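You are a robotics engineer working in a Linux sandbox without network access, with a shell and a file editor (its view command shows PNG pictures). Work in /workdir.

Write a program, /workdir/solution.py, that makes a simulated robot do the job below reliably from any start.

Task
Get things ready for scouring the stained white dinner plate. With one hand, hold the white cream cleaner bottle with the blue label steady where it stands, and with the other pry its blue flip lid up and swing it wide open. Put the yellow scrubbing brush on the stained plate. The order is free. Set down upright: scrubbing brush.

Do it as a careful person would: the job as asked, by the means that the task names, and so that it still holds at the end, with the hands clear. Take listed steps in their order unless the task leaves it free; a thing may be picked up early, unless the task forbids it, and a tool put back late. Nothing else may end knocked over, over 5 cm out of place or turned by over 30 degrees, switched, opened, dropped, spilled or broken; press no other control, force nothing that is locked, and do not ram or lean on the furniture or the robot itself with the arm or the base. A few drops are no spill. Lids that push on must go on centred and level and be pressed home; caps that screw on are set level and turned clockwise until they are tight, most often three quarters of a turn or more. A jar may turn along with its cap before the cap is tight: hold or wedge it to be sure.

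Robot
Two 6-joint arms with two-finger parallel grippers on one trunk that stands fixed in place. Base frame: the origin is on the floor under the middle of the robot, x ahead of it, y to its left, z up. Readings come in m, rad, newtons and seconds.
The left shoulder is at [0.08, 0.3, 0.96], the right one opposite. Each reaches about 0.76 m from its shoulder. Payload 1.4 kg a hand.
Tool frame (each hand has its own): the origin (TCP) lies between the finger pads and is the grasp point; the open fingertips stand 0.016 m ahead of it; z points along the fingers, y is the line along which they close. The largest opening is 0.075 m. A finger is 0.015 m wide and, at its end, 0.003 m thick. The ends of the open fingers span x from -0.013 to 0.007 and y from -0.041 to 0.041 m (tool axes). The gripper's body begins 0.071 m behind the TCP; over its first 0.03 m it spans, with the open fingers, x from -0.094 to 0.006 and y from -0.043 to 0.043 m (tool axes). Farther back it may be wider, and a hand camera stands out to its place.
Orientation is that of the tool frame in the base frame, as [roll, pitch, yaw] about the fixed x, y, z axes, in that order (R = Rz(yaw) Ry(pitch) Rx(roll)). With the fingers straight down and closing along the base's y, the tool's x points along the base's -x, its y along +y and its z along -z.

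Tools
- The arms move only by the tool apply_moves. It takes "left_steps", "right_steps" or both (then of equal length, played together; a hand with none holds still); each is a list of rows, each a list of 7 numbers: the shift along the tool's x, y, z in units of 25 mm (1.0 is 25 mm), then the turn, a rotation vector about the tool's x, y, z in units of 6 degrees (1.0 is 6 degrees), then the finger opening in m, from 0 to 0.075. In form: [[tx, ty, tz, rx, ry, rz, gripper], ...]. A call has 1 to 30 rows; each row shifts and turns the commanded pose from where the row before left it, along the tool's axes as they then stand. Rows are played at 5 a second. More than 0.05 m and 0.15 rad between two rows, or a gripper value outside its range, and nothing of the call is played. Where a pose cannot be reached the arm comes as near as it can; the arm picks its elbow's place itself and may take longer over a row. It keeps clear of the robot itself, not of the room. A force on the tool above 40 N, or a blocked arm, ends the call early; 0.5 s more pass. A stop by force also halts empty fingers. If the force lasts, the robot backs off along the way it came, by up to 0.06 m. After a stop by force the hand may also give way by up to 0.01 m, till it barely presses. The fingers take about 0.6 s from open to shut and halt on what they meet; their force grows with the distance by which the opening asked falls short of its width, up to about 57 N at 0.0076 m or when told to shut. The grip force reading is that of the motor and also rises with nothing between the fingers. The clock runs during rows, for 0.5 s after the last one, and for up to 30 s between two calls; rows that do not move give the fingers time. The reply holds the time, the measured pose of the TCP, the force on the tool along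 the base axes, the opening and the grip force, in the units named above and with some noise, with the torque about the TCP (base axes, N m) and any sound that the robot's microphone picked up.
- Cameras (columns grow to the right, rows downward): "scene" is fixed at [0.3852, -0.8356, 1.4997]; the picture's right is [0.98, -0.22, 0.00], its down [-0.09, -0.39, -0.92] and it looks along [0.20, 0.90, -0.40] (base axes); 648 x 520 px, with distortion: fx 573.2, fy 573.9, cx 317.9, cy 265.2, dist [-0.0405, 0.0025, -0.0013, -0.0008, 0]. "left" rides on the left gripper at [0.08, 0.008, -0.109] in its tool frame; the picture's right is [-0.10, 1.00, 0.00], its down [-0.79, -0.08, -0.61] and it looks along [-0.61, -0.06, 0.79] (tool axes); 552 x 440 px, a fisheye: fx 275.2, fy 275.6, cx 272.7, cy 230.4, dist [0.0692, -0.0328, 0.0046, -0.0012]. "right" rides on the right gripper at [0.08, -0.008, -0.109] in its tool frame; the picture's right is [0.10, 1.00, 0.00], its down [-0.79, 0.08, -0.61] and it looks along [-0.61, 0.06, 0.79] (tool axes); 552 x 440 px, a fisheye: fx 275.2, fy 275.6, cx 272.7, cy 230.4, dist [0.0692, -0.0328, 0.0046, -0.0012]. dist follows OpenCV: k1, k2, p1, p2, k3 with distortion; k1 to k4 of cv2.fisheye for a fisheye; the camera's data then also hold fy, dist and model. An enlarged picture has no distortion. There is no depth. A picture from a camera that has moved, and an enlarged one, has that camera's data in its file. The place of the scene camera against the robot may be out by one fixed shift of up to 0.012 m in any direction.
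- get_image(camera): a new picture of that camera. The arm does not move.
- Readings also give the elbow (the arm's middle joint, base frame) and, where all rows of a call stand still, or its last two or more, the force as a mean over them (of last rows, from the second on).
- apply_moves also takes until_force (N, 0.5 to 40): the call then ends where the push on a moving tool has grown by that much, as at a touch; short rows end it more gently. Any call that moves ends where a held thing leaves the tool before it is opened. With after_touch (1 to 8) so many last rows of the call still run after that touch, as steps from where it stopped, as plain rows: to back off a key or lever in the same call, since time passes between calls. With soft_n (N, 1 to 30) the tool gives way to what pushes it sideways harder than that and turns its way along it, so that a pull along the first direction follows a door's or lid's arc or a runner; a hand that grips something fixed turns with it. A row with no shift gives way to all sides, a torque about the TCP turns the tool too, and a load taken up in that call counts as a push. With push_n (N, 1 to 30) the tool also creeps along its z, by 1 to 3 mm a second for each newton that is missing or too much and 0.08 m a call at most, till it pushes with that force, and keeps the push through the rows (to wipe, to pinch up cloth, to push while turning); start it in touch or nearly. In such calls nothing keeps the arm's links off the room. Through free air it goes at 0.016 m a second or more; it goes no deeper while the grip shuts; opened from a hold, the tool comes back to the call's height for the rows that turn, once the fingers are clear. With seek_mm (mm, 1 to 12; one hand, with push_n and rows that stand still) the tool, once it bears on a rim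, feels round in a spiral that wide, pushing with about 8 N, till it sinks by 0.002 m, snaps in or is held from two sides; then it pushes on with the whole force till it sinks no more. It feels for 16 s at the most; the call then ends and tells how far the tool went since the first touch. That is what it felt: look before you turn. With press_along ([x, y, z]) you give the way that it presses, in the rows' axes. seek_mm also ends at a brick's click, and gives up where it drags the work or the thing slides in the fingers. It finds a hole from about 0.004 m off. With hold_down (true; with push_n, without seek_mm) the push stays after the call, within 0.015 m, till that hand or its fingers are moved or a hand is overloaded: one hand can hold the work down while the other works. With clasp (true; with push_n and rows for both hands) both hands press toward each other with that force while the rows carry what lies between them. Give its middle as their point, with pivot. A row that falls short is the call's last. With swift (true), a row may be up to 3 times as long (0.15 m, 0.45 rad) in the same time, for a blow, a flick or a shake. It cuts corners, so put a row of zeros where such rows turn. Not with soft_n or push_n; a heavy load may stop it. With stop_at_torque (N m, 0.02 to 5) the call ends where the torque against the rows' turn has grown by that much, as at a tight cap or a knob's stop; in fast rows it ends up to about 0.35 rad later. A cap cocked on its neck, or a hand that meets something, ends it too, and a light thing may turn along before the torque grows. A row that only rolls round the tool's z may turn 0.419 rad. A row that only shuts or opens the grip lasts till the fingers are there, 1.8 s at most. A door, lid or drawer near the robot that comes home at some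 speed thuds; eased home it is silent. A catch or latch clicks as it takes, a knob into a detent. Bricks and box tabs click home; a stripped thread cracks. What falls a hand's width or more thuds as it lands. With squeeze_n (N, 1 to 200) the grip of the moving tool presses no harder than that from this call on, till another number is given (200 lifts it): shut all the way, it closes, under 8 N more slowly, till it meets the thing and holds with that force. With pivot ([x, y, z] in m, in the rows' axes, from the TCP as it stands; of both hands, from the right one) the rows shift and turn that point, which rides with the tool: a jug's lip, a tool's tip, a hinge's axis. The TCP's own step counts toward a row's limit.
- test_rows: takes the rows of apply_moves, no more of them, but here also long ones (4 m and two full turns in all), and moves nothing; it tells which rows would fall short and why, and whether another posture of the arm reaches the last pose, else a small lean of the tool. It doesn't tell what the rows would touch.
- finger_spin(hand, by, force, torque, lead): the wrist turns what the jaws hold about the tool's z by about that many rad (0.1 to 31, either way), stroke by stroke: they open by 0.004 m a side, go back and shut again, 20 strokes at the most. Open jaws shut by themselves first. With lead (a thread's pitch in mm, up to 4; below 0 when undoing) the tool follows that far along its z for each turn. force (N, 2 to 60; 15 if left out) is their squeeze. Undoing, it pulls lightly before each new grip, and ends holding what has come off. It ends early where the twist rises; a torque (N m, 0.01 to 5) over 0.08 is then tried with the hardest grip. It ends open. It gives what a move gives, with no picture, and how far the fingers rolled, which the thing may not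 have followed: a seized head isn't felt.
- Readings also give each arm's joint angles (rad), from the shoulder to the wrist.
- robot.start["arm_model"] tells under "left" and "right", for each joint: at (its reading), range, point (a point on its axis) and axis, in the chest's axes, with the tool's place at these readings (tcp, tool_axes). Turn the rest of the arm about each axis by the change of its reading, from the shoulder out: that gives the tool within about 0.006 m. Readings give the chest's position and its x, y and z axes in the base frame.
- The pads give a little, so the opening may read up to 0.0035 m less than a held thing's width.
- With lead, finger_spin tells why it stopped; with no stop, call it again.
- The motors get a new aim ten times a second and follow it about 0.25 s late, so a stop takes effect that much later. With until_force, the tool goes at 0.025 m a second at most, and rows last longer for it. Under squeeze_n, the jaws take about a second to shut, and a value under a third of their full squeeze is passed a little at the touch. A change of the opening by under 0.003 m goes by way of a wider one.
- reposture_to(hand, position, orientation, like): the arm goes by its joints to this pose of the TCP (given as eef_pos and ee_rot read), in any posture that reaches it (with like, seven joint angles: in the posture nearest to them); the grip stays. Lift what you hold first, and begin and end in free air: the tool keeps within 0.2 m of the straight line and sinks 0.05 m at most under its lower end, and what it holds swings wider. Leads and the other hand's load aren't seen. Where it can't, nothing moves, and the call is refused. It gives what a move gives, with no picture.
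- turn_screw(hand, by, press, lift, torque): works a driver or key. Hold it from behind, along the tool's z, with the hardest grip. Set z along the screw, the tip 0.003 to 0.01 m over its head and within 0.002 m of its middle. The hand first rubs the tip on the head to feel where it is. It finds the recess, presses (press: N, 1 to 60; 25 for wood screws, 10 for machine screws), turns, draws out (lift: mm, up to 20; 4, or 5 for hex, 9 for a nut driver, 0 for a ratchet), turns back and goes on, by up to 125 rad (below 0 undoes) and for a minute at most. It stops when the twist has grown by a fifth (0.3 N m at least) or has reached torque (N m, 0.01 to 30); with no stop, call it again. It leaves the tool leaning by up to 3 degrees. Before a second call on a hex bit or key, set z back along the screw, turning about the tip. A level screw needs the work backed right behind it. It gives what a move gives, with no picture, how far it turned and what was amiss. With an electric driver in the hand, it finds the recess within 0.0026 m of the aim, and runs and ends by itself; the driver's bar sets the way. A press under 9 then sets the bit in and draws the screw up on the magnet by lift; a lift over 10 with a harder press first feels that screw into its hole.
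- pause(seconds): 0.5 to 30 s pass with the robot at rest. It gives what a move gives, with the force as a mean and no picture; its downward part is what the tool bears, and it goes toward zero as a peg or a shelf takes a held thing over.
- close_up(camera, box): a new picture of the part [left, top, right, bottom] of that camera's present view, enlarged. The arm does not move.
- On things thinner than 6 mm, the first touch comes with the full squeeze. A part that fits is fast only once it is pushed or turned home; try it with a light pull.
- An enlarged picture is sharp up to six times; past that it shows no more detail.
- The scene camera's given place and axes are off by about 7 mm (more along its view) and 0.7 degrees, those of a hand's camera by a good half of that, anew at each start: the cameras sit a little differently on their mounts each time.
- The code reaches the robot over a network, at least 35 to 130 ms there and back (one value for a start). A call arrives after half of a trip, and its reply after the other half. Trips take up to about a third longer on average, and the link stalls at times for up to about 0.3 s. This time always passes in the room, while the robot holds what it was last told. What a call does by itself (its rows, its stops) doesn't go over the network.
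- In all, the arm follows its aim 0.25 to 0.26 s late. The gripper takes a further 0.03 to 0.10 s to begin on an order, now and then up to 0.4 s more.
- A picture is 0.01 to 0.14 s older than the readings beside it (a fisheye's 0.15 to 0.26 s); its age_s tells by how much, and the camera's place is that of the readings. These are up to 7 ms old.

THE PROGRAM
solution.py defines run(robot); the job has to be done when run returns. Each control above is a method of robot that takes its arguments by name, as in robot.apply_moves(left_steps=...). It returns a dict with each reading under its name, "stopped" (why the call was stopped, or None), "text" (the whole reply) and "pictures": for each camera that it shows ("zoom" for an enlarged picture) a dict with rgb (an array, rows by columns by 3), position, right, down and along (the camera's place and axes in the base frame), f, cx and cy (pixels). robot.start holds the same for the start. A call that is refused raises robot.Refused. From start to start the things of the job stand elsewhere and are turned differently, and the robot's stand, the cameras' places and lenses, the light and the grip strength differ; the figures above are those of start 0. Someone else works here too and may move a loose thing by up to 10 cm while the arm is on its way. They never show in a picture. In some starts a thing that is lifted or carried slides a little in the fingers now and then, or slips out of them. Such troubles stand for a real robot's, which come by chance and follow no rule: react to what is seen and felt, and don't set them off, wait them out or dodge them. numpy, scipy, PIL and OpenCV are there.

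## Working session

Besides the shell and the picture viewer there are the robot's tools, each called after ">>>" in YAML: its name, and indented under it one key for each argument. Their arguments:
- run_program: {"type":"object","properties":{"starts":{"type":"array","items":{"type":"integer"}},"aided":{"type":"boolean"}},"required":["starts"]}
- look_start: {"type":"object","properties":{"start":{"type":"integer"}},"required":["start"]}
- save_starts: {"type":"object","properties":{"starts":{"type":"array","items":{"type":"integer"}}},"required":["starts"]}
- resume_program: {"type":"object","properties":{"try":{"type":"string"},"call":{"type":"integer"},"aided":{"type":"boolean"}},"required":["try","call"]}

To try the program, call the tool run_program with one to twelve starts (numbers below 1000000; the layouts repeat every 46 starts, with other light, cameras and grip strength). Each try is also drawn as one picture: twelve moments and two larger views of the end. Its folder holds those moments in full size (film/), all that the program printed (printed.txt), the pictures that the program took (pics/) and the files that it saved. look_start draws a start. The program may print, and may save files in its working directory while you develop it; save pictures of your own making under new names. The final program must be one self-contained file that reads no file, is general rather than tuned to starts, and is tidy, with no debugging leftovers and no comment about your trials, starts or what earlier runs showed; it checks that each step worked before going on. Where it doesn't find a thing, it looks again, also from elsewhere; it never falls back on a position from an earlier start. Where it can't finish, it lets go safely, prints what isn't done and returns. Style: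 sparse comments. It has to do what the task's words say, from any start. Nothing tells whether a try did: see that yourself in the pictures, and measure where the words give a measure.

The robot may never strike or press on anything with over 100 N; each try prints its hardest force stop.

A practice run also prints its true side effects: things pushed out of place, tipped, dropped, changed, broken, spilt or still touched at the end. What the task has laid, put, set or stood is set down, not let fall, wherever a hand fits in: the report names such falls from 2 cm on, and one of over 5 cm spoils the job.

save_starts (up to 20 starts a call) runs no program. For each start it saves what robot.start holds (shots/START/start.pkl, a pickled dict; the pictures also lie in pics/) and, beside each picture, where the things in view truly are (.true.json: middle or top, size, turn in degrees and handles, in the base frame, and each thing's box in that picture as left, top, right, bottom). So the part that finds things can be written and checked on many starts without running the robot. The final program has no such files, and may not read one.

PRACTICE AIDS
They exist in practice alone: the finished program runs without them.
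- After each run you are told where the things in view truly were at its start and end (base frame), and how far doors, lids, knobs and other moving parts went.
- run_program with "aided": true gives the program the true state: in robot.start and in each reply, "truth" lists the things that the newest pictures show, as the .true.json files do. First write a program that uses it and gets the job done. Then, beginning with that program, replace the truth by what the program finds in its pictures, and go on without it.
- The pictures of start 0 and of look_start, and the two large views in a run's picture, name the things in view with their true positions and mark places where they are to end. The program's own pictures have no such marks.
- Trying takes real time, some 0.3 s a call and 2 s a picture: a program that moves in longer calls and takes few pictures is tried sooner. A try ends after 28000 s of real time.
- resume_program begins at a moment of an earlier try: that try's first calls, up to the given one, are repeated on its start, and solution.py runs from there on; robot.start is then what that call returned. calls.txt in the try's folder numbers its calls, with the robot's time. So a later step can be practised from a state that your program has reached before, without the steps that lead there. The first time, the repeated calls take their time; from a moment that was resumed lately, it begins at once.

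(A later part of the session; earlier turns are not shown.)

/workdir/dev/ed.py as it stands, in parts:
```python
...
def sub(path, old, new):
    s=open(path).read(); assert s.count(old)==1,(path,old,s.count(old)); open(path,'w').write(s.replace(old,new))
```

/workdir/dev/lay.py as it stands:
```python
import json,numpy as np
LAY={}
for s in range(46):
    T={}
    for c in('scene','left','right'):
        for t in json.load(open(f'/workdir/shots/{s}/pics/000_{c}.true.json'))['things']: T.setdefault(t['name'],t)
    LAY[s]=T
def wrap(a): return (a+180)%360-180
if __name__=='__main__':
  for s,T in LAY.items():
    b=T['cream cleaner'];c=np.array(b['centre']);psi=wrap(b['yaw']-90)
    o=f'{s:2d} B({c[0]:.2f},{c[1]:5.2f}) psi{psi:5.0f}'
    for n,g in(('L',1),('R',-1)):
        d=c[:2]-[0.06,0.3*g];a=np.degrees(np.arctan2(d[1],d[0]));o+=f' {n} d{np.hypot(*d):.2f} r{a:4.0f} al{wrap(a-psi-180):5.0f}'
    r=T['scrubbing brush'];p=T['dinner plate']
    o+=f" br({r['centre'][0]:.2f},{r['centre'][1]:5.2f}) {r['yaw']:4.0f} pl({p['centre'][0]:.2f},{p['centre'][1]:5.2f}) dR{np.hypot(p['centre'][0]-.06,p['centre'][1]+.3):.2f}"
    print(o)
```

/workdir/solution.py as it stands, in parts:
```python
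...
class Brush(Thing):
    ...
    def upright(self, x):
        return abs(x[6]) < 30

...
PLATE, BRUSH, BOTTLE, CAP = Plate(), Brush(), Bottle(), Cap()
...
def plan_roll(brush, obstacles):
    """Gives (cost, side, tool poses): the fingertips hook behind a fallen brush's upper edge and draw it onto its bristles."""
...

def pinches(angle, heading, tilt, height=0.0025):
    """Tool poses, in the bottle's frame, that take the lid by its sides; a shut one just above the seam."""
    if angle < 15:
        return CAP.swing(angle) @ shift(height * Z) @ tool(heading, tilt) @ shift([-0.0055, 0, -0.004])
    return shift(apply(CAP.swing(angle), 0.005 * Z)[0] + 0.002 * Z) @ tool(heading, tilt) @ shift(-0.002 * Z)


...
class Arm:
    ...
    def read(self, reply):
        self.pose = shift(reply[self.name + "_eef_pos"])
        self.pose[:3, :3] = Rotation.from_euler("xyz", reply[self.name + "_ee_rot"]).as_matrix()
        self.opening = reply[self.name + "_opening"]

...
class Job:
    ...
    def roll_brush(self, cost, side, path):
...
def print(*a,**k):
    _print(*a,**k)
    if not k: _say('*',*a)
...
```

```bash
cd /workdir && cat src/3_robot.py
```

```text
# ---------------------------------------------------------------- the robot

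class Trouble(Exception):
    """A step did not work."""


class Camera:
    def __init__(self, robot, name):
        self.robot, self.name, self.lens, self.error = robot, name, None, np.zeros(3)

    def view(self, pose, points=None, margin=0.0):
        """The whole picture, or an enlarged one round the points. The pose is that of what carries the camera."""
        error = pose[:3, :3] @ self.error
        if points is None or self.lens is None:
            view = View(self.robot.get_image(camera=self.name)["pictures"][self.name], error)
            self.lens = view.moved(inv(pose))
            if points is None:
                return view
        box = self.lens.moved(pose).box(points, margin)
        return View(self.robot.close_up(camera=self.name, box=box)["pictures"]["zoom"], error)


class Arm:
    def __init__(self, robot, side):
        self.robot, self.side, self.name = robot, side, "left" if side > 0 else "right"
        self.camera = Camera(robot, self.name)
        self.rest = shift([0.27, 0.3 * side, 1.15]) @ tool(-25 * side, 48)
        self.aside = shift([0.22, 0.52 * side, 1.28]) @ tool(60 * side, -15)
        self.read(robot.start)
        self.aim, self.bias = self.pose, np.eye(4)  # the commanded pose is bias @ aim
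        self.jaw, self.wide, self.exit = OPEN, OPEN, None

    def read(self, reply):
        self.pose = shift(reply[self.name + "_eef_pos"])
        self.pose[:3, :3] = Rotation.from_euler("xyz", reply[self.name + "_ee_rot"]).as_matrix()
        self.opening = reply[self.name + "_opening"]

    def view(self, points=None, margin=0.0):
        return self.camera.view(self.pose, points, margin)

    def solid(self):
        return limbs(self.side, posture(self.side, self.pose)[0], self.opening)

    def play(self, rows, **options):
        for k in range(0, len(rows), 30):
            reply = self.robot.apply_moves(**{self.name + "_steps": rows[k:k + 30]}, **options)
            self.read(reply)
            if reply["stopped"] or any("out of reach" in key for key in reply):
                self.aim, self.bias = self.pose, np.eye(4)
                if reply["stopped"]:
                    raise Trouble(f"the {self.name} hand was stopped: {reply['stopped']}")
                return

    def move(self, *poses, step=0.012, turn=4.0):
        rows = []
        for goal in (reachable(self.side, T) for T in poses):
            offset, rotation = difference(self.aim, goal)
            n = int(max(norm(offset) / step, norm(rotation) / turn)) + 1
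            rows += [[*(offset / n @ spin(rotation, k / n)[:3, :3] / 0.025), *(rotation / n / 6), self.jaw] for k in range(n)]
            self.aim = goal
        self.play(np.array(rows).tolist())

    def jaws(self, opening, squeeze=200):
        self.jaw, self.wide = opening, opening or self.wide
        self.play([[0, 0, 0, 0, 0, 0, opening]] * 3, squeeze_n=squeeze)

    def settle(self, goal):
        """Goes there, shakes off the joints' friction and makes up for the rest, but does not bear on what blocks it."""
        for _ in range(3):
            goal = reachable(self.side, goal)
            q = posture(self.side, goal)[0]
            sway = np.outer([1, -0.9, 0.75, -0.6, 0.45, -0.3, 0.15, 0, 0], [0.8, 0.8, -1.1, 1.4, -1.8, 2.2])
            self.move(goal)
            self.move(*links(self.side, q + sway)[2], step=0.04, turn=8)
            command = self.bias @ self.aim
            stretch = (command - self.pose)[:3, 3]
            self.aim = shift(max(norm(stretch) - 0.022, 0) * unit(stretch)) @ self.pose
            self.bias = command @ inv(self.aim)
            offset, rotation = difference(self.pose, goal)
            if norm(offset) < 0.002 and norm(rotation) < 1.5:
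                return

    def route(self, goal, obstacles):
        return route(self.side, self.aim, reachable(self.side, goal), self.opening, obstacles)

    def travel(self, *poses):
        """Moves fast and comes to rest, since a picture is older than its readings."""
        self.move(*poses, poses[-1], poses[-1], step=0.035, turn=8)

    def carry(self, *poses):
        """Goes from pose to pose, making up for how far the arm sags."""
        for pose in poses:
            self.move(shift(0.9 * (self.aim - self.pose)[2, 3] * Z) @ pose, step=0.02)

    def lower(self):
        """Goes down till what the hand holds bears on something."""
        for _ in range(14):
            before = self.pose[2, 3]
            self.move(shift(-0.01 * Z) @ self.aim, step=0.005)
            if before - self.pose[2, 3] < 0.005 and self.pose[2, 3] - self.aim[2, 3] > 0.012:
                break
        self.move(shift((self.pose[2, 3] - self.aim[2, 3] - 0.003) * Z) @ self.aim)

    def prepare(self):
        """Rises clear of the counter and checks its camera against its own fingertips."""
        x, y, z = self.pose[:3, 3]
        self.travel(shift([min(x, 0.27), y, max(z, 0.93)]) @ tool(0, 80), shift([0.26, y, max(z, 1.05)]) @ tool(0, 65),
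                    self.rest, shift([0.27, 0.38 * self.side, 1.25]) @ tool(15 * self.side, 10))
        for pose in (self.aside, self.aside @ spin(Y, -20), self.aside @ spin(X, 25 * self.side)):
            self.travel(pose)
            error = mount_error(self.view(apply(self.pose, FINGERTIPS), 0.028).moved(inv(self.pose)))
            if error is not None:
                self.camera.error = error
                break
        self.travel(self.rest)


class Job:
    def __init__(self, robot):
        self.arms = {side: Arm(robot, side) for side in (1, -1)}
        self.scene = Camera(robot, "scene")
        self.known, self.holder = {}, None
        self.set_down, self.lid_touched, self.home, self.failed_pries = False, False, None, 0

    def obstacles(self, side=None, but=None):
        things = [thing.solid(x) for thing, x in self.known.items() if thing is not but]
        return np.vstack(things + ([self.arms[-side].solid()] if side else []))

    # ------------------------------------------------------------ looking

    def lookouts(self):
        """The fixed camera, the hands' cameras, then all again with the arms elsewhere."""
        yield self.scene, np.eye(4)
        for arm in self.arms.values():
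            yield arm.camera, arm.pose
        for arm in self.arms.values():
            arm.exit = 0.0, 0.0
            arm.travel(arm.aside)
            yield self.scene, np.eye(4)
            for heading in (0, -50):
                arm.travel(arm.rest, shift(arm.rest[:3, 3]) @ tool(heading * arm.side, 58))
                yield arm.camera, arm.pose
            self.withdraw(arm)

    def find(self, thing):
        best, last = (0.0, None), [self.known[thing]] if thing in self.known else []
        for camera, pose in self.lookouts():
            lean = 1 if camera is self.scene and thing is not BRUSH else 4
            spread = [0.1, 0.1, 0.012 if camera is self.scene else 0.03, lean, lean, 10, 0.2]
            for x in last + candidates(camera.view(pose), thing):
                x = np.r_[x[:6], (last or [x])[0][6:]]
                view = camera.view(pose, thing.corners(x), 0.06)
                for y, doubt in thing.stances(x):
                    quality, y = locate(view, thing, turned(y, thing.yaws), 0.04, spread)
                    best = max(best, (quality - doubt, y), key=lambda item: item[0])
                    if best[0] > 0.8:
                        break
                if best[0] > 0.62:
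                    break
            if best[0] > 0.45:
                break
        for arm in self.arms.values():
            self.withdraw(arm)
        if best[0] <= 0.45:
            raise Trouble(f"the {thing.name} is not to be seen")
        x = best[1]
        if thing is PLATE and camera is self.scene:
            camera.error[2] += COUNTER - x[2]
        if thing is BOTTLE and self.lid_touched:
            x[6] = locate_lid(camera.view(pose, x[:3] + 0.01 * Z, 0.07), x, [x[6], *LID_ANGLES])[1][6]
        leaning = thing is BRUSH and norm(x[3:5]) > 6
        self.known[thing] = x if leaning else np.r_[standing(thing, x, x[5])[:6], x[6:]]

    def drift(self, thing):
        """How far the fixed camera sees a thing moved since it was found."""
        x = self.known[thing]
        arms = np.vstack([arm.solid() for arm in self.arms.values()])
        view = self.scene.view(np.eye(4), thing.corners(x), 0.11).hide(arms, x[:3])
        quality, now = locate(view, thing, turned(x, x[5] + np.array([0, -20, 20])), 0.11, [0.1, 0.1, 0.004, 1, 1, 10, 0.2])
        moved = (now - x)[:3] * [1, 1, 0]
        return moved * (quality > 0.5 and norm(moved) > 0.02)

    def expect(self, thing):
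        if self.drift(thing).any():
            if thing is BOTTLE:
                self.home = None
            raise Trouble(f"the {thing.name} has been moved")

    def hand_view(self, arm, x, points, margin):
        view = arm.view(points, margin)
        return view if self.holder is None else view.hide(carried(frame(x), self.holder) + [0, 0, 0, 0.004], x[:3])

    def sight(self, arm, thing, x, radius):
        """The thing's parameters as this hand sees them."""
        view = self.hand_view(arm, x, thing.corners(x), radius + 0.01)
        spread = [radius / 2] * 3 + ([4, 4, 5, 0.2] if radius > 0.03 else [1.5, 1.5, 2, 0.2])
        guesses = [x] + [np.r_[x[:3] + d, x[3:]] for d in product((-radius / 4, radius / 4), repeat=3)]
        quality, seen = locate(view, thing, guesses, radius, spread)
        if quality < 0.3:
            raise Trouble(f"the {arm.name} hand does not see the {thing.name} where it was")
        return seen

    def sight_lid(self, arm, x, angles):
        view = self.hand_view(arm, x, CAP.corners(x), 0.022)
        quality, seen = locate_lid(view, x, angles)
        if quality < 0.7 and self.lid_touched:
            quality, seen = locate_lid(view, x, [*angles, *LID_ANGLES])
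        if quality < 0.4:
            raise Trouble(f"the {arm.name} hand does not see the lid")
        self.known[BOTTLE][6] = seen[6]
        return seen

    # ------------------------------------------------------------ coming and going

    def approach(self, arm, thing, grip, loose=True):
        """Brings the open fingers to a grip, by sight; gives the thing's parameters as this hand sees them."""
        x, arm.exit = self.known[thing], (0.0, 0.0)
        path = arm.route(backed(thing.pose(x) @ grip, STANDOFF, 0.02), self.obstacles(arm.side))
        for leg in (path[:13], path[13:]):
            arm.travel(*leg)
            if loose:
                self.expect(thing)
        x = self.sight(arm, thing, x, 0.05)
        for distance in (0.07, 0.035, 0):
            arm.exit = STANDOFF - distance, 0.02
            arm.settle(backed(thing.pose(x) @ grip, distance))
            if distance:
                x = self.sight(arm, thing, x, 0.015)
        return x

    def withdraw(self, arm):
        if arm.exit is not None:
            distance, rise = arm.exit
            arm.jaws(arm.wide)
            arm.move(backed(arm.aim, distance / 2), backed(arm.aim, distance, rise))
            arm.exit = 0.0, 0.0
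            arm.travel(*arm.route(arm.rest, self.obstacles(arm.side)))
            arm.exit = None

    # ------------------------------------------------------------ the brush

    def brush_placed(self):
        brush = self.known[BRUSH]
        return norm(brush[:2] - self.known[PLATE][:2]) < 0.06 and norm(brush[3:5]) < 15 and BRUSH.upright(brush)

    def roll_brush(self, cost, side, path):
        if cost > 40:
            raise Trouble("the fallen brush is out of reach")
        arm, path = self.arms[side], inv(BRUSH.pose(self.known[BRUSH])) @ path
        arm.jaws(0.004)
        _, hook, end = BRUSH.pose(self.approach(arm, BRUSH, path[0])) @ path
        arm.exit = 0.04, 0.06
        arm.move(*(shift(-0.022 * Z) @ np.stack([hook, end])), step=0.005)

    def place_brush(self):
        brush, plate = self.known[BRUSH], self.known[PLATE]
        obstacles = {side: self.obstacles(side, BRUSH) for side in self.arms}
        plan, self.set_down = plan_brush(brush, plate, obstacles), False
        if plan[0] > 20 and not BRUSH.upright(brush):
            return self.roll_brush(*plan_roll(brush, obstacles))
        if plan[0] > 40:
            raise Trouble("the brush or the plate is out of reach")
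        _, side, grip, goal = plan
        arm = self.arms[side]
        arm.jaws(0.06 if BRUSH.upright(brush) else 0.04)
        seen = self.approach(arm, BRUSH, grip)
        if BRUSH.upright(brush):
            arm.exit = 0.02, 0.07
        arm.jaws(0)
        if not 0.013 < arm.opening < 0.034:
            raise Trouble("the fingers missed the brush's handle")
        try:
            start = shift(LIFT * Z) @ arm.aim
            end = goal @ inv(BRUSH.pose(brush)) @ start
            end[:3, 3] = (goal @ grip)[:3, 3] + (seen[2] - brush[2] + COUNTER + LIFT - goal[2, 3]) * Z
            arm.carry(start, *(between(start, end, share) for share in np.linspace(0, 1, 8)))
            arm.settle(end)
            drift = self.drift(PLATE) if norm(goal[:2, 3] - plate[:2]) < 0.06 else np.zeros(3)
            x = np.r_[parameters(arm.pose @ inv(grip)), 0]
            view = self.scene.view(np.eye(4), BRUSH.corners(x), 0.06)
            quality, found = locate(view, BRUSH, [x], 0.05, [0.02, 0.02, 0.02, 5, 5, 6, 0.2])
            miss = goal[:3, 3] + drift - (found if quality > 0.5 else x)[:3]
            arm.settle(shift(miss * [1, 1, 0]) @ arm.aim)
        finally:
            if arm.opening > 0.012:
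                arm.lower()
            x = parameters(arm.pose @ inv(grip))
            self.known[BRUSH] = standing(BRUSH, x, x[5])
        self.set_down = True

    # ------------------------------------------------------------ the bottle

    def lid_open(self):
        return self.known[BOTTLE][6] > 120

    def grasp_bottle(self, arm, grip):
        arm.jaws(OPEN)
        seen = self.sight(arm, BOTTLE, self.approach(arm, BOTTLE, grip), 0.01)
        arm.settle(frame(seen) @ grip)
        if self.home is None:
            self.home = self.known[BOTTLE].copy()
        arm.jaws(0, 40)
        if not 0.03 < arm.opening < 0.072:
            raise Trouble("the fingers missed the bottle")
        return seen

    def slide_bottle(self, goal):
        bottle, obstacles = self.known[BOTTLE], self.obstacles(but=BOTTLE)
        side = min(self.arms, key=lambda side: norm(bottle[:3] - trunk(side)))
        cost = grip_costs(side, bottle, obstacles) + grip_costs(side, goal, obstacles)
        if cost.min() > 40:
            raise Trouble("the bottle is out of reach")
        arm = self.arms[side]
        seen = self.grasp_bottle(arm, GRIPS[cost.argmin()])
        end = frame(seen + goal - bottle) @ inv(frame(seen)) @ arm.pose
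        for _ in range(4):
            arm.move(shift((arm.aim - arm.pose)[:3, 3] * [0.9, 0.9, 0]) @ end, step=0.005, turn=2)
        arm.move(shift((arm.pose - end)[:3, 3] * [1, 1, 0]) @ end)
        self.known[BOTTLE] = np.r_[goal[:6], bottle[6]]

    def open_lid(self):
        bottle, obstacles = self.known[BOTTLE], self.obstacles(but=BOTTLE)
        cost, side, grip = plan_hold(bottle, obstacles)
        if side is None or (cost > 12 and self.home is None):
            goal = nearest_reachable(bottle, obstacles, cost if side else np.inf)
            if goal is not None:
                return self.slide_bottle(goal)
        if side is None:
            raise Trouble("the bottle is out of reach of one hand")
        holder, opener = self.arms[side], self.arms[-side]
        seen = self.grasp_bottle(holder, grip)
        holder.move(shift(-0.015 * Z) @ holder.aim)
        self.holder = carried(inv(frame(seen)), holder.solid())
        try:
            self.swing_lid(opener)
        finally:
            self.holder = None
            self.withdraw(opener)
            holder.move(shift(0.015 * Z) @ holder.aim)

    def swing_lid(self, arm):
        """Pinches the lid by its sides and turns it about its hinge, stroke by stroke, as far as the wrist allows."""
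        def stroke(x):
            _, heading, tilt, turn = plan_stroke(arm.side, x, self.obstacles(but=BOTTLE), carried(frame(x), self.holder))
            return heading, tilt, turn

        arm.jaws(0.06)
        x = self.approach(arm, BOTTLE, pinches(self.known[BOTTLE][6], *stroke(self.known[BOTTLE])[:2]), loose=False)
        x, idle, lead = self.sight_lid(arm, x, LID_ANGLES if self.lid_touched else [0]), 0, 0.003
        while x[6] < 138 and idle < 4:
            heading, tilt, turn = stroke(x)
            height = PRY_HEIGHTS[self.failed_pries % len(PRY_HEIGHTS)]
            for _ in range(4):
                pinch = frame(x) @ pinches(x[6], heading, tilt, height)
                offset, rotation = difference(arm.pose, pinch)
                if norm(offset) < (0.0015 if x[6] < 15 else 0.003) and norm(rotation) < 4:
                    break
                arm.settle(pinch)
                x = self.sight_lid(arm, x, [x[6]])
            before, self.lid_touched = x[6], True
            arm.jaws(0, 200 if before < 15 else 10)
            turn = min(turn, 146 - before) if arm.opening > 0.028 else 0
            if turn:
                share = np.linspace(0, 1, 13)[1:]
                onward = (frame(x) @ CAP.swing(before + turn))[:3, 2]  # the lead takes up the arm's play
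                arm.move(*(along(onward, lead * share) @ frame(x) @ CAP.swing(turn * share) @ inv(frame(x)) @ arm.aim))
            arm.jaws(0.06)
            x[6] = before + 0.95 * turn
            x = self.sight_lid(arm, x, before + np.linspace(0, turn + 8, 7) if turn else LID_ANGLES)
            lead = min(lead + 0.005 * (before >= 15 and x[6] < before + turn / 2), 0.013)
            idle += x[6] < before + 5
            self.failed_pries += x[6] < 6

    # ------------------------------------------------------------ the whole

    def survey(self):
        for thing in (PLATE, BOTTLE, BRUSH):
            self.find(thing)

    def bottle_home(self):
        moved = np.zeros(7) if self.home is None else self.known[BOTTLE] - self.home
        return norm(moved[:2]) < 0.028 and abs(wrap(moved[5])) < 18

    def attempt(self, step):
        """Runs a step and brings both hands back; tells whether it met no trouble."""
        fine = True
        for action in [step] + [lambda arm=arm: self.withdraw(arm) for arm in self.arms.values()] * 2:
            try:
                action()
            except (Trouble, self.scene.robot.Refused) as trouble:
                print(trouble)
                fine = False
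        return fine

    def work(self):
        goals = ((lambda: self.brush_placed() and self.set_down, self.place_brush, 7),
                 (self.lid_open, self.open_lid, 5),
                 (self.bottle_home, lambda: self.slide_bottle(self.home), 2))
        tries = [0] * len(goals)
        while self.attempt(self.survey) or self.attempt(self.survey):
            due = [k for k, (done, _, limit) in enumerate(goals) if tries[k] < limit and not done()]
            if not due:
                return True
            tries[due[0]] += 1
            self.attempt(goals[due[0]][1])
        return False


def run(robot):
    job = Job(robot)
    for arm in job.arms.values():
        job.attempt(arm.prepare)
    if not job.work():
        print("Not done: the things could not all be found, so the job is unfinished or unchecked.")
        return
    if not job.brush_placed():
        print("Not done: the brush does not stand on the plate.")
    if not job.lid_open():
        print("Not done: the bottle's lid is not wide open.")
    if not job.bottle_home():
        print("Not done: the bottle is not back in its place.")
```

```bash
cd /workdir && cat dev/build.sh && cat dev/ed.py && cat dev/sum.py && ls dev && ls runs | tail -30
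```

```text
cd /workdir; cat src/[0-9]*.py > solution.py
if [ "$1" != final ]; then cat dev/hook.py >> solution.py; echo "_VERBOSE=${1:-0}" >> solution.py; [ -n "$2" ] && cat $2 >> solution.py; fi; python -c "import ast;ast.parse(open('solution.py').read())"
V,P,R='/workdir/src/1_vision.py','/workdir/src/2_plan.py','/workdir/src/3_robot.py'
def sub(path, old, new):
    s=open(path).read(); assert s.count(old)==1,(path,old,s.count(old)); open(path,'w').write(s.replace(old,new))
import sys,glob,re,os
runs=sorted(glob.glob('/workdir/runs/*'));k=sys.argv[1] if len(sys.argv)>1 else runs[-1].split('/')[-1][:3]
for d in sorted(glob.glob(f'/workdir/runs/{k}_*'),key=lambda d:int(d.split('start')[1])):
    s=int(d.split('start')[1]);o=[f'{s}({s%46})'];low=[]
    if len(sys.argv)>2 and str(s) not in sys.argv[2:]: continue
    for l in open(d+'/dbg.txt') if os.path.exists(d+'/dbg.txt') else []:
        l=l.strip()
        if l.startswith('plan'): o.append('|'+re.sub(r' \[.*','',l[5:]))
        elif l.startswith('fit'):
            q=float(re.search(r'q([\d.]+)',l)[1]);n=l.split()[2]
            if q<0.45 and not l.endswith('S 0.11') and not l.endswith('S 0.04'): o.append(f'{l[3:5]}{n[:2]}q{q}')
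            if n=='Cap':
                a=re.findall(r'\|(-?\d+)\]',l);t=re.search(r'true \[.*?\|([\d.]+)',l)
                e=('S' if ' S' in l else '')+f'{abs(int(a[0]))}'+(f'/{abs(int(a[1]))}' if len(a)>1 else '')+(f'^{t[1]}' if t and float(t[1])>2 else '')
                if o[-1]!=e: o.append(e)
        elif 'jaws' in l:
            w=float(re.search(r'\) ([\d.]+) ',l)[1]);o.append(f'J{w*1000:.0f}')
        elif re.match(r'c\d+ ',l): o.append('!'+re.sub(r"apply_moves|None|hand out of reach, approached as far as the arm can|the commanded pose is now the measured one|\(1 is at the shoulder\)",'',l)[:110].replace('stopped in','').replace('the held thing left the tool','SLIP'))
        elif l.startswith('*') and 'was stopped' not in l: o.append(l[:60])
    print(' '.join(o))
a.png
a.txt
b.txt
base.py
botfit.py
brushfit.py
build.sh
capdim.py
data.py
ed.py
exp.py
fits.sh
hook.py
kin.py
last.sh
lay.py
lay_hook.py
lidlog.py
m.png
mont.py
reach.py
refit.py
roll_hook.py
sheet0.png
sheet1.png
sheet2.png
sheet3.png
sheet4.png
sheet5.png
sheet6.png
sheet7.png
showlog.py
sum.py
summ.py
t1.py
t10.py
t11.py
t12.py
t13.py
t14.py
t15.py
t16.py
t17.py
t18.py
t19.py
t2.py
t20.py
t21.py
t22.py
t23.py
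t24.py
t25.py
t26.py
t26b.py
t27.py
t28.py
t29.py
t3.py
t4.py
t5.py
t6.py
t7.py
t8.py
t9.py
util.py
v2.py
vis.py
035_start26
035_start28
035_start3
035_start37
035_start41
036_start30
036_start31
036_start34
036_start35
036_start36
036_start39
036_start43
036_start44
036_start45
037_start39
038_start39
039_start35
040_start117
040_start119
040_start125
040_start127
040_start130
040_start132
040_start137
040_start99
041_start46
041_start54
041_start55
041_start76
042_start46
```

```bash
cd /workdir && cat dev/hook.py && cat dev/lay_hook.py && cat dev/t26.py
```

```text
import pickle as _pk, time as _tm
_S=dict(truth={},n=0,calls=0,log=open('dbg.txt','w'))
def _say(*a): print(*a,file=_S['log'],flush=True)
def _tx(thing):
    T=_S['truth']
    if thing.name in('bottle','lid'):
        t=T.get('cream cleaner');l=T.get('cream cleaner flip lid',{})
        return None if t is None else np.array([*t['centre'][:2],t['centre'][2]+0.1025,t['tilt'],0,t['yaw'],l.get('now',0)])
    t=T.get('scrubbing brush' if thing.name=='brush' else 'dinner plate')
    return None if t is None else np.array([*t['centre'][:2],t['foot_top_z'][0],t['tilt'],0,t['yaw']])
def _f(x): return '-' if x is None else '[%.0f %.0f %.0f|%.1f %.1f %.1f'%(*x[:3]*1000,*x[3:6])+('|%.0f]'%x[6] if len(x)>6 else ']')
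_locate=locate
def locate(view,thing,guesses,radius,spread):
    q,x=_locate(view,thing,guesses,radius,spread)
    if thing is not CAP: _log(view,thing,guesses,radius,spread,q,x)
    return q,x
_ll=locate_lid
def locate_lid(view,x0,angles):
    q,x=_ll(view,x0,angles);_log(view,CAP,[x0],list(angles),None,q,x);return q,x
def _log(view,thing,guesses,radius,spread,q,x):
    _S['n']+=1
    im=view.rgb.astype(np.uint8).copy();im[...,1]=np.where(view.clear<.5,np.minimum(im[...,1],215)+40,im[...,1]);S=Silhouette(view,thing,x);i,j,sh,n=S.outline(thing.grain);P=thing.placed(x,S.vertices)
    for u in view.project(P[i]*(1-sh)+P[j]*sh): cv2.circle(im,(int(u[0]*16),int(u[1]*16)),20,(255,0,0),-1,cv2.LINE_AA,4)
    cv2.imwrite('fit%02d.jpg'%_S['n'],im[...,::-1])
    v=copy.copy(view);v.rgb=v.rgb.round().astype(np.uint8);v.clear=v.clear.astype(np.uint8)
    _pk.dump((v.__dict__,type(thing).__name__,guesses,radius,spread,q,x,_tx(thing)),open('fit%02d.pkl'%_S['n'],'wb'))
    _say('fit%02d c%d'%(_S['n'],_S['calls']),type(thing).__name__,'q%.2f'%q,_f(x),'true',_f(_tx(thing)),'S' if norm(view.pos-_S['scene'])<0.05 else 'H',radius if thing is not CAP else '')
class _Spy:
    def __init__(s,r): s._r=r;s.start=r.start;_S['scene']=np.array(r.start.get('pictures',{}).get('scene',{}).get('position',[0.385,-0.836,1.5]));s.Refused=r.Refused
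    def __getattr__(s,k):
        def f(**a):
            r=getattr(s._r,k)(**a);_S['calls']+=1
            for t in r.get('truth',[]): _S['truth'][t['name']]=t
            if r.get('stopped') or any('reach' in n for n in r) or 'sound' in r['text'].lower(): _say('c%d'%_S['calls'],k,r['stopped'],[l[:150] for l in r['text'].split('\n') if 'reach' in l or 'sound' in l.lower()])
            return r
        return f
def _wrap(cls,name,fn):
    old=getattr(cls,name)
    def new(s,*a,**k):
        c=_S['calls'];out=old(s,*a,**k);fn(s,c,a,out);return out
    setattr(cls,name,new)
def _err(s,T): o,r=difference(T,s.pose);return f'{(o*1000).round(1)} {r.round(1)}'
_wrap(Arm,'settle',lambda s,c,a,o:_say('  settle',s.name,(_S['calls']-c)//2,_err(s,a[0]),'stretch',((s.bias@s.aim-s.pose)[:3,3]*1000).round()))
_wrap(Arm,'jaws',lambda s,c,a,o:_say('  c%d jaws'%_S['calls'],s.name,a,s.opening,_err(s,s.aim)) if a[0]==0 or _VERBOSE else 0)
_wrap(Arm,'lower',lambda s,c,a,o:_say('  lower',_S['calls']-c,_err(s,s.aim),s.opening))
_wrap(Arm,'prepare',lambda s,c,a,o:_say('  mount',s.name,(s.camera.error*1000).round(1)))
def _carry(s,*poses):
    z=[]
    for p in poses: _oc(s,p);z.append(round((s.pose-p)[2,3]*1000))
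    _say('  carry',z)
_oc=Arm.carry;Arm.carry=_carry
_Q=[]
def _ql(s,c,a,o): _Q.append((len(a),posture(s.side,s.aim)[0],posture(s.side,s.pose)[0],s.jaw));_pk.dump(_Q,open('q.pkl','wb'))
_wrap(Arm,'move',_ql)
def _ht(G): return 'h%.0f t%.0f r%.0f'%(azimuth(G[:3,2]),np.degrees(np.arcsin(-G[2,2])),np.degrees(np.arcsin(G[2,1]*.99999)))
_pb,_ph=plan_brush,plan_hold
def plan_brush(*a):
    p=_pb(*a);_say('plan brush %.1f'%p[0],*((p[1],_ht(p[2]),_f(parameters(p[3]))) if len(p)>1 else ()));return p
def plan_hold(*a):
    p=_ph(*a);_say('plan hold %.1f'%p[0],*((p[1],_ht(p[2]),'z%.0f'%(p[2][2,3]*1000)) if p[1] else ()));return p
_print=print
def print(*a,**k):
    _print(*a,**k)
    if not k: _say('*',*a)
_run=run
def run(robot):
    _run(_Spy(robot))

_work=Job.work
def work(self):
    self.survey();b=self.known[BRUSH];obs={s:self.obstacles(s,BRUSH) for s in self.arms}
    rad=azimuth(b[:3]-trunk(-1));rng=np.random.default_rng(int(abs(b[0]*1e4)));want=rng.uniform(-60,60)
    spots=[];ex=[]
    for dx,d,way in product((0,-0.03,0.03),range(-70,71,10),(1,-1)):
        spots.append(shift([b[0]+dx,b[1],COUNTER+0.026])@spin(Z,rad+d+90*way)@spin(X,55*way));ex.append(abs(d-want)/8+abs(dx)*30)
    c,side,grip,goal=plan_carry(b,np.stack(spots),np.array(ex),obs);_say('plan lay %.1f want %.0f got %.0f'%(c,want,wrap(azimuth(goal[:3,2])-rad)))
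    def lay():
        arm=self.arms[side];arm.jaws(0.06);seen=self.approach(arm,BRUSH,grip);arm.jaws(0)
        start=shift(LIFT*Z)@arm.aim;end=shift(0.04*Z)@goal@grip
        arm.carry(start,*(between(start,end,s) for s in np.linspace(0,1,8)));arm.lower();arm.wide=OPEN;arm.exit=0.1,0.08
    self.attempt(lay)
    for _ in range(5):
        self.attempt(self.survey)
        if BRUSH.upright(self.known[BRUSH]): break
        self.attempt(lambda:self.roll_brush(*plan_roll(self.known[BRUSH],{s:self.obstacles(s,BRUSH) for s in self.arms})))
    return True
Job.work=work
_pr=plan_roll
def plan_roll(b,o):
    p=_pr(b,o);_say('plan roll %.1f'%p[0],p[1],_ht(p[2][0]),'handle %.0f'%azimuth(BRUSH.pose(b)[:3,2]));return p
from util import *
from lay import LAY
import time
rng=np.random.default_rng(int(sys.argv[1]));res=[]
def ht(G): return 'h%4.0f t%3.0f r%3.0f'%(azimuth(G[:3,2]),np.degrees(np.arcsin(-G[2,2])),np.degrees(np.arcsin(G[2,1]*.99999)))
for s,T in LAY.items():
    b,r,p=(truex(T,k) for k in(BOTTLE,BRUSH,PLATE));t0=time.time()
    while 1:
        u=rng.uniform(0,.5);x=r.copy();x[:2]+=u*(p[:2]-r[:2])+rng.normal(size=2)*0.02;x[6]=rng.choice([-1,1])*BRUSH.fallen
        rad=azimuth(p[:3]-trunk(-1));x[5]+=u*wrap(2*(rad-r[5]))/2+rng.normal()*15
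        if gap(BRUSH.solid(x),np.vstack([BOTTLE.solid(b),PLATE.solid(p)]))>-0.005: break
    P=plan_brush(x,p,{g:np.vstack([BOTTLE.solid(b),PLATE.solid(p),limbs(-g,posture(-g,shift([.27,-.3*g,1.15])@tool(25*g,48))[0],OPEN)]) for g in(1,-1)})
    if P[0]>20: print('   roll %.1f'%plan_roll(x,{g:np.vstack([BOTTLE.solid(b),PLATE.solid(p)]) for g in(1,-1)})[0],end=' ')
    up=azimuth(BRUSH.pose(x)[:3,2]);res.append(P[0])
    if P[0]>12 or 'v' in sys.argv: print(s,x[:2].round(2),'handle to %4.0f'%up,'%.1f'%P[0],*((P[1],ht(BRUSH.pose(x)@P[2]),'->',ht(P[3]@P[2]),(P[3][:2,3]-x[:2]).round(2)) if len(P)>1 else ()),'%.1fs'%(time.time()-t0))
print(np.mean(np.array(res)<12),np.mean(np.array(res)<40))
```

```bash
cd /workdir && python - <<'EOF'
import sys,re; sys.path.insert(0,'dev')
from ed import *
s=open(P).read()
a=s.index('def plan_roll'); b=s.index('def pinches')
open(P,'w').write(s[:a]+s[b:])
s=open(R).read()
a=s.index('    def roll_brush'); b=s.index('    def place_brush')
open(R,'w').write(s[:a]+s[b:])
sub(R,'''        if plan[0] > 20 and not BRUSH.upright(brush):
            return self.roll_brush(*plan_roll(brush, obstacles))
''','')
EOF
bash dev/build.sh 0 && grep -n roll solution.py | head -20; python - <<'EOF'
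print([l+46*3 for l in (7,25,27,33,38,40,35,45)])
EOF
```

```text
177:        i, j = np.hstack(self.hulls), np.hstack([np.roll(hull, -1) for hull in self.hulls])
297:    """Its x runs along the handle toward the point; the origin lies under its middle. A seventh parameter is its roll."""
472:    roll = np.arctan2(-(y * axis).sum(-1), (x * axis).sum(-1))
473:    q = np.stack([np.arctan2(w[..., 1], w[..., 0]), lean, elbow, pitch - lean - elbow, swivel, roll], -1)
575:        end, roll, tilt, offset = grid((0, 180), range(-36, 37, 12), (16, 20, 25, 30, 37, 45, 55, 68), (0, 0.016, 0.032))
576:        grips = spin(Z, end) @ along(-X, offset) @ spin(X, roll) @ shift(-0.004 * Z) @ tool(0, tilt)
577:        return shift(BRUSH.bar) @ grips, 20 * offset + abs(tilt - 37) / 60 + (roll / 20) ** 2, 0.06
578:    skew, tilt, roll = grid(range(-54, 55, 9), (0, 10, 20), (-90, 90))
579:    grips = spin(X, np.sign(brush[6]) * tilt) @ tool(skew - 90 * np.sign(brush[6]), 0) @ spin(Z, roll) @ shift(-0.008 * Z)
[145, 163, 165, 171, 176, 178, 173, 183]
```

>>> run_program:
  starts: [145,163,165,171,176,178,173,183]
  aided: true

```text
start 145: the program ran to its end; ended at 592 s after 394 calls; force stops 0; side effects: none; picture: runs/043_start145/film.png
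truly, at the start (base frame, m): cream cleaner middle [0.62, 0.137, 1.003], turned -43.0 degrees; cream cleaner flip lid middle [0.62, 0.137, 1.11], turned to -0.0 degrees (shut 0.0, open 150.0); scrubbing brush middle [0.565, -0.057, 0.942], turned -62.0 degrees; dinner plate middle [0.805, -0.113, 0.912], turned -2.0 degrees; dishwasher power button middle [0.445, 0.23, 0.771], slid to -0.0 (shut 0.0, open 0.002); dishwasher program dial middle [0.436, 0.17, 0.777], turned to 0.0 degrees (shut 0.0, open 240.0); dishwasher start button middle [0.445, -0.11, 0.771], slid to -0.0 (shut 0.0, open 0.002); middle cupboard drawer middle [0.656, -0.436, 0.771], slid to 0.0 (shut 0.0, open 0.473)
truly, at the end (base frame, m): cream cleaner middle [0.611, 0.129, 1.003], turned -46.0 degrees; cream cleaner flip lid middle [0.639, 0.157, 1.114], turned to 150.0 degrees (shut 0.0, open 150.0); scrubbing brush middle [0.786, -0.12, 0.955], turned 14.0 degrees; dinner plate middle [0.805, -0.113, 0.912], turned -2.0 degrees; dishwasher program dial middle [0.436, 0.17, 0.777], turned to 0.0 degrees (shut 0.0, open 240.0)
truly, parts that move: cream cleaner flip lid turns from 0 (shut) to 150 (open) degrees: -0 at the start, -0 to 150 on the way, 150 at the end; dishwasher power button slides from 0 (shut) to 2 (open) mm: -0 at the start, -0 to -0 on the way, -0 at the end; dishwasher program dial turns from 0 (shut) to 240 (open) degrees: 0 at the start, 0 to 0 on the way, 0 at the end; dishwasher start button slides from 0 (shut) to 2 (open) mm: -0 at the start, -0 to -0 on the way, -0 at the end; middle cupboard drawer slides from 0 (shut) to 473 (open) mm: 0 at the start, 0 to 0 on the way, 0 at the end

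start 163: the program ran to its end; ended at 364 s after 236 calls; force stops 0; side effects: none; picture: runs/043_start163/film.png
truly, at the start (base frame, m): cream cleaner middle [0.621, 0.212, 1.003], turned 84.0 degrees; cream cleaner flip lid middle [0.621, 0.212, 1.11], turned to -0.0 degrees (shut 0.0, open 150.0); scrubbing brush middle [0.623, -0.103, 0.942], turned 89.0 degrees; dinner plate middle [0.82, -0.159, 0.912], turned -90.0 degrees; dishwasher start button middle [0.445, -0.26, 0.771], slid to -0.0 (shut 0.0, open 0.002); dishwasher power button middle [0.445, 0.08, 0.771], slid to -0.0 (shut 0.0, open 0.002); dishwasher program dial middle [0.436, 0.02, 0.777], turned to 0.0 degrees (shut 0.0, open 240.0)
truly, at the end (base frame, m): cream cleaner middle [0.62, 0.209, 1.003], turned 83.0 degrees; cream cleaner flip lid middle [0.582, 0.213, 1.117], turned to 139.5 degrees (shut 0.0, open 150.0); scrubbing brush middle [0.805, -0.161, 0.954], turned 27.0 degrees; dinner plate middle [0.82, -0.159, 0.912], turned -90.0 degrees; dishwasher start button middle [0.445, -0.26, 0.771], slid to -0.0 (shut 0.0, open 0.002)
truly, parts that move: cream cleaner flip lid turns from 0 (shut) to 150 (open) degrees: -0 at the start, -0 to 139.5 on the way, 139.5 at the end; dishwasher start button slides from 0 (shut) to 2 (open) mm: -0 at the start, -0 to -0 on the way, -0 at the end; dishwasher power button slides from 0 (shut) to 2 (open) mm: -0 at the start, -0 to -0 on the way, -0 at the end; dishwasher program dial turns from 0 (shut) to 240 (open) degrees: 0 at the start, 0 to 0 on the way, 0 at the end; middle cupboard drawer slides from 0 (shut) to 473 (open) mm: 0 at the start, 0 to 0 on the way, 0 at the end; pull nozzle slides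 from 0 (shut) to 4 (open) mm: -0 at the start, -0 to -0 on the way, -0 at the end; plug ring turns from 0 (shut) to 100 (open) degrees: -0 at the start, -0 to -0 on the way, -0 at the end

start 165: the program ran to its end; ended at 404 s after 273 calls; force stops 0; side effects: none; picture: runs/043_start165/film.png
truly, at the start (base frame, m): cream cleaner middle [0.632, 0.268, 1.003], turned -62.0 degrees; cream cleaner flip lid middle [0.632, 0.268, 1.11], turned to -0.0 degrees (shut 0.0, open 150.0); scrubbing brush middle [0.573, -0.041, 0.942], turned -93.0 degrees; dinner plate middle [0.803, -0.082, 0.912], turned 86.0 degrees; dishwasher power button middle [0.445, 0.23, 0.771], slid to -0.0 (shut 0.0, open 0.002); dishwasher program dial middle [0.436, 0.17, 0.777], turned to 0.0 degrees (shut 0.0, open 240.0); dishwasher start button middle [0.445, -0.11, 0.771], slid to -0.0 (shut 0.0, open 0.002); middle cupboard drawer middle [0.656, -0.436, 0.771], slid to 0.0 (shut 0.0, open 0.473)
truly, at the end (base frame, m): cream cleaner middle [0.626, 0.266, 1.003], turned -63.0 degrees; cream cleaner flip lid middle [0.659, 0.283, 1.119], turned to 133.4 degrees (shut 0.0, open 150.0); scrubbing brush middle [0.773, -0.091, 0.956], turned -148.0 degrees; dinner plate middle [0.803, -0.082, 0.912], turned 86.0 degrees; dishwasher program dial middle [0.436, 0.17, 0.777], turned to 0.0 degrees (shut 0.0, open 240.0)
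truly, parts that move: cream cleaner flip lid turns from 0 (shut) to 150 (open) degrees: -0 at the start, -0 to 133.4 on the way, 133.4 at the end; dishwasher power button slides from 0 (shut) to 2 (open) mm: -0 at the start, -0 to -0 on the way, -0 at the end; dishwasher program dial turns from 0 (shut) to 240 (open) degrees: 0 at the start, 0 to 0 on the way, 0 at the end; dishwasher start button slides from 0 (shut) to 2 (open) mm: -0 at the start, -0 to -0 on the way, -0 at the end; middle cupboard drawer slides from 0 (shut) to 473 (open) mm: 0 at the start, 0 to 0 on the way, 0 at the end; pull nozzle slides from 0 (shut) to 4 (open) mm: -0 at the start, -0 to -0 on the way, -0 at the end; plug ring turns from 0 (shut) to 100 (open) degrees: -0 at the start, -0 to -0 on the way, -0 at the end

start 171: the program ran to its end; ended at 310 s after 210 calls; force stops 0; side effects: none; picture: runs/043_start171/film.png
truly, at the start (base frame, m): cream cleaner middle [0.526, 0.284, 1.003], turned -25.0 degrees; cream cleaner flip lid middle [0.526, 0.284, 1.11], turned to -0.0 degrees (shut 0.0, open 150.0); scrubbing brush middle [0.506, -0.146, 0.942], turned 130.0 degrees; dinner plate middle [0.752, -0.087, 0.912], turned 87.0 degrees; dishwasher power button middle [0.395, 0.28, 0.771], slid to -0.0 (shut 0.0, open 0.002); dishwasher program dial middle [0.386, 0.22, 0.777], turned to 0.0 degrees (shut 0.0, open 240.0); dishwasher start button middle [0.395, -0.06, 0.771], slid to -0.0 (shut 0.0, open 0.002); middle cupboard drawer middle [0.606, -0.386, 0.771], slid to 0.0 (shut 0.0, open 0.473); teaspoon middle [0.65, -0.55, 0.907], turned -90.0 degrees
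truly, at the end (base frame, m): cream cleaner middle [0.525, 0.284, 1.003], turned -27.0 degrees; cream cleaner flip lid middle [0.542, 0.317, 1.118], turned to 136.8 degrees (shut 0.0, open 150.0); scrubbing brush middle [0.747, -0.087, 0.948], turned -174.0 degrees; dinner plate middle [0.752, -0.087, 0.912], turned 87.0 degrees; dishwasher program dial middle [0.386, 0.22, 0.777], turned to 0.0 degrees (shut 0.0, open 240.0)
truly, parts that move: cream cleaner flip lid turns from 0 (shut) to 150 (open) degrees: -0 at the start, -0 to 136.8 on the way, 136.8 at the end; dishwasher power button slides from 0 (shut) to 2 (open) mm: -0 at the start, -0 to -0 on the way, -0 at the end; dishwasher program dial turns from 0 (shut) to 240 (open) degrees: 0 at the start, 0 to 0 on the way, 0 at the end; dishwasher start button slides from 0 (shut) to 2 (open) mm: -0 at the start, -0 to -0 on the way, -0 at the end; middle cupboard drawer slides from 0 (shut) to 473 (open) mm: 0 at the start, 0 to 0 on the way, 0 at the end; pull nozzle slides from 0 (shut) to 4 (open) mm: -0 at the start, -0 to -0 on the way, -0 at the end

start 176: the program ran to its end; ended at 385 s after 261 calls; force stops 0; side effects: none; picture: runs/043_start176/film.png
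truly, at the start (base frame, m): cream cleaner middle [0.627, 0.216, 1.003], turned 0.0 degrees; cream cleaner flip lid middle [0.627, 0.216, 1.11], turned to -0.0 degrees (shut 0.0, open 150.0); scrubbing brush middle [0.476, 0.078, 0.942], turned -124.0 degrees; dinner plate middle [0.752, 0.024, 0.912], turned 169.0 degrees; dishwasher power button middle [0.445, 0.28, 0.771], slid to -0.0 (shut 0.0, open 0.002); dishwasher program dial middle [0.436, 0.22, 0.777], turned to 0.0 degrees (shut 0.0, open 240.0); dishwasher start button middle [0.445, -0.06, 0.771], slid to -0.0 (shut 0.0, open 0.002); middle cupboard drawer middle [0.656, -0.386, 0.771], slid to 0.0 (shut 0.0, open 0.473)
truly, at the end (base frame, m): cream cleaner middle [0.626, 0.217, 1.003], turned 4.0 degrees; cream cleaner flip lid middle [0.623, 0.254, 1.117], turned to 137.8 degrees (shut 0.0, open 150.0); scrubbing brush middle [0.747, 0.022, 0.948], turned -23.0 degrees; dinner plate middle [0.752, 0.024, 0.912], turned 169.0 degrees; dishwasher program dial middle [0.436, 0.22, 0.777], turned to 0.0 degrees (shut 0.0, open 240.0)
truly, parts that move: cream cleaner flip lid turns from 0 (shut) to 150 (open) degrees: -0 at the start, -0 to 137.8 on the way, 137.8 at the end; dishwasher power button slides from 0 (shut) to 2 (open) mm: -0 at the start, -0 to -0 on the way, -0 at the end; dishwasher program dial turns from 0 (shut) to 240 (open) degrees: 0 at the start, 0 to 0 on the way, 0 at the end; dishwasher start button slides from 0 (shut) to 2 (open) mm: -0 at the start, -0 to -0 on the way, -0 at the end; middle cupboard drawer slides from 0 (shut) to 473 (open) mm: 0 at the start, 0 to 0 on the way, 0 at the end; pull nozzle slides from 0 (shut) to 4 (open) mm: -0 at the start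, -0 to -0 on the way, -0 at the end

start 178: the program ran to its end; ended at 296 s after 191 calls; force stops 0; side effects: none; picture: runs/043_start178/film.png
truly, at the start (base frame, m): cream cleaner middle [0.533, 0.294, 1.003], turned -53.0 degrees; cream cleaner flip lid middle [0.533, 0.294, 1.11], turned to -0.0 degrees (shut 0.0, open 150.0); scrubbing brush middle [0.532, 0.098, 0.942], turned -137.0 degrees; dinner plate middle [0.718, -0.17, 0.912], turned -179.0 degrees; dishwasher power button middle [0.395, 0.18, 0.771], slid to -0.0 (shut 0.0, open 0.002); dishwasher start button middle [0.395, -0.16, 0.771], slid to -0.0 (shut 0.0, open 0.002); dishwasher program dial middle [0.386, 0.12, 0.777], turned to 0.0 degrees (shut 0.0, open 240.0); middle cupboard drawer middle [0.606, -0.486, 0.771], slid to 0.0 (shut 0.0, open 0.473)
truly, at the end (base frame, m): cream cleaner middle [0.536, 0.291, 1.003], turned -55.0 degrees; cream cleaner flip lid middle [0.567, 0.313, 1.118], turned to 136.7 degrees (shut 0.0, open 150.0); scrubbing brush middle [0.724, -0.172, 0.948], turned -171.0 degrees; dinner plate middle [0.722, -0.17, 0.912], turned -178.0 degrees; dishwasher start button middle [0.395, -0.16, 0.771], slid to -0.0 (shut 0.0, open 0.002); dishwasher program dial middle [0.386, 0.12, 0.777], turned to 0.0 degrees (shut 0.0, open 240.0)
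truly, parts that move: cream cleaner flip lid turns from 0 (shut) to 150 (open) degrees: -0 at the start, -0 to 136.7 on the way, 136.7 at the end; dishwasher power button slides from 0 (shut) to 2 (open) mm: -0 at the start, -0 to -0 on the way, -0 at the end; dishwasher start button slides from 0 (shut) to 2 (open) mm: -0 at the start, -0 to -0 on the way, -0 at the end; dishwasher program dial turns from 0 (shut) to 240 (open) degrees: 0 at the start, 0 to 0 on the way, 0 at the end; middle cupboard drawer slides from 0 (shut) to 473 (open) mm: 0 at the start, 0 to 0 on the way, 0 at the end; pull nozzle slides from 0 (shut) to 4 (open) mm: -0 at the start, -0 to -0 on the way, -0 at the end

start 173: the program ran to its end; ended at 556 s after 382 calls; force stops 0; side effects: none; picture: runs/043_start173/film.png
truly, at the start (base frame, m): cream cleaner middle [0.616, -0.005, 1.003], turned -10.0 degrees; cream cleaner flip lid middle [0.616, -0.005, 1.11], turned to -0.0 degrees (shut 0.0, open 150.0); scrubbing brush middle [0.49, -0.231, 0.942], turned -72.0 degrees; dinner plate middle [0.77, -0.293, 0.912], turned -90.0 degrees; dishwasher power button middle [0.395, 0.18, 0.771], slid to -0.0 (shut 0.0, open 0.002); dishwasher start button middle [0.395, -0.16, 0.771], slid to -0.0 (shut 0.0, open 0.002); dishwasher program dial middle [0.386, 0.12, 0.777], turned to 0.0 degrees (shut 0.0, open 240.0); middle cupboard drawer middle [0.606, -0.486, 0.771], slid to 0.0 (shut 0.0, open 0.473)
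truly, at the end (base frame, m): cream cleaner middle [0.616, 0.002, 1.003], turned -4.0 degrees; cream cleaner flip lid middle [0.619, 0.041, 1.114], turned to 148.8 degrees (shut 0.0, open 150.0); scrubbing brush middle [0.767, -0.294, 0.948], turned 4.0 degrees; dinner plate middle [0.77, -0.293, 0.912], turned -90.0 degrees; dishwasher start button middle [0.395, -0.16, 0.771], slid to -0.0 (shut 0.0, open 0.002); dishwasher program dial middle [0.386, 0.12, 0.777], turned to 0.0 degrees (shut 0.0, open 240.0)
truly, parts that move: cream cleaner flip lid turns from 0 (shut) to 150 (open) degrees: -0 at the start, -0 to 148.8 on the way, 148.8 at the end; dishwasher power button slides from 0 (shut) to 2 (open) mm: -0 at the start, -0 to -0 on the way, -0 at the end; dishwasher start button slides from 0 (shut) to 2 (open) mm: -0 at the start, -0 to -0 on the way, -0 at the end; dishwasher program dial turns from 0 (shut) to 240 (open) degrees: 0 at the start, 0 to 0 on the way, 0 at the end; middle cupboard drawer slides from 0 (shut) to 473 (open) mm: 0 at the start, 0 to 0 on the way, 0 at the end

start 183: the program ran to its end; ended at 342 s after 228 calls; force stops 0; side effects: none; picture: runs/043_start183/film.png
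truly, at the start (base frame, m): cream cleaner middle [0.553, 0.063, 1.003], turned 147.0 degrees; cream cleaner flip lid middle [0.553, 0.063, 1.11], turned to -0.0 degrees (shut 0.0, open 150.0); scrubbing brush middle [0.563, -0.246, 0.942], turned 151.0 degrees; dinner plate middle [0.811, -0.17, 0.912], turned -90.0 degrees; dishwasher power button middle [0.495, 0.23, 0.771], slid to -0.0 (shut 0.0, open 0.002); dishwasher program dial middle [0.486, 0.17, 0.777], turned to 0.0 degrees (shut 0.0, open 240.0); dishwasher start button middle [0.495, -0.11, 0.771], slid to -0.0 (shut 0.0, open 0.002); middle cupboard drawer middle [0.706, -0.436, 0.771], slid to 0.0 (shut 0.0, open 0.473)
truly, at the end (base frame, m): cream cleaner middle [0.559, 0.068, 1.003], turned 148.0 degrees; cream cleaner flip lid middle [0.538, 0.036, 1.117], turned to 139.3 degrees (shut 0.0, open 150.0); scrubbing brush middle [0.794, -0.175, 0.955], turned -157.0 degrees; dinner plate middle [0.811, -0.17, 0.912], turned -90.0 degrees
truly, parts that move: cream cleaner flip lid turns from 0 (shut) to 150 (open) degrees: -0 at the start, -0 to 139.3 on the way, 139.3 at the end; dishwasher power button slides from 0 (shut) to 2 (open) mm: -0 at the start, -0 to -0 on the way, -0 at the end; dishwasher program dial turns from 0 (shut) to 240 (open) degrees: 0 at the start, 0 to 0 on the way, 0 at the end; dishwasher start button slides from 0 (shut) to 2 (open) mm: -0 at the start, -0 to -0 on the way, -0 at the end; middle cupboard drawer slides from 0 (shut) to 473 (open) mm: 0 at the start, 0 to 0 on the way, 0 at the end
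```

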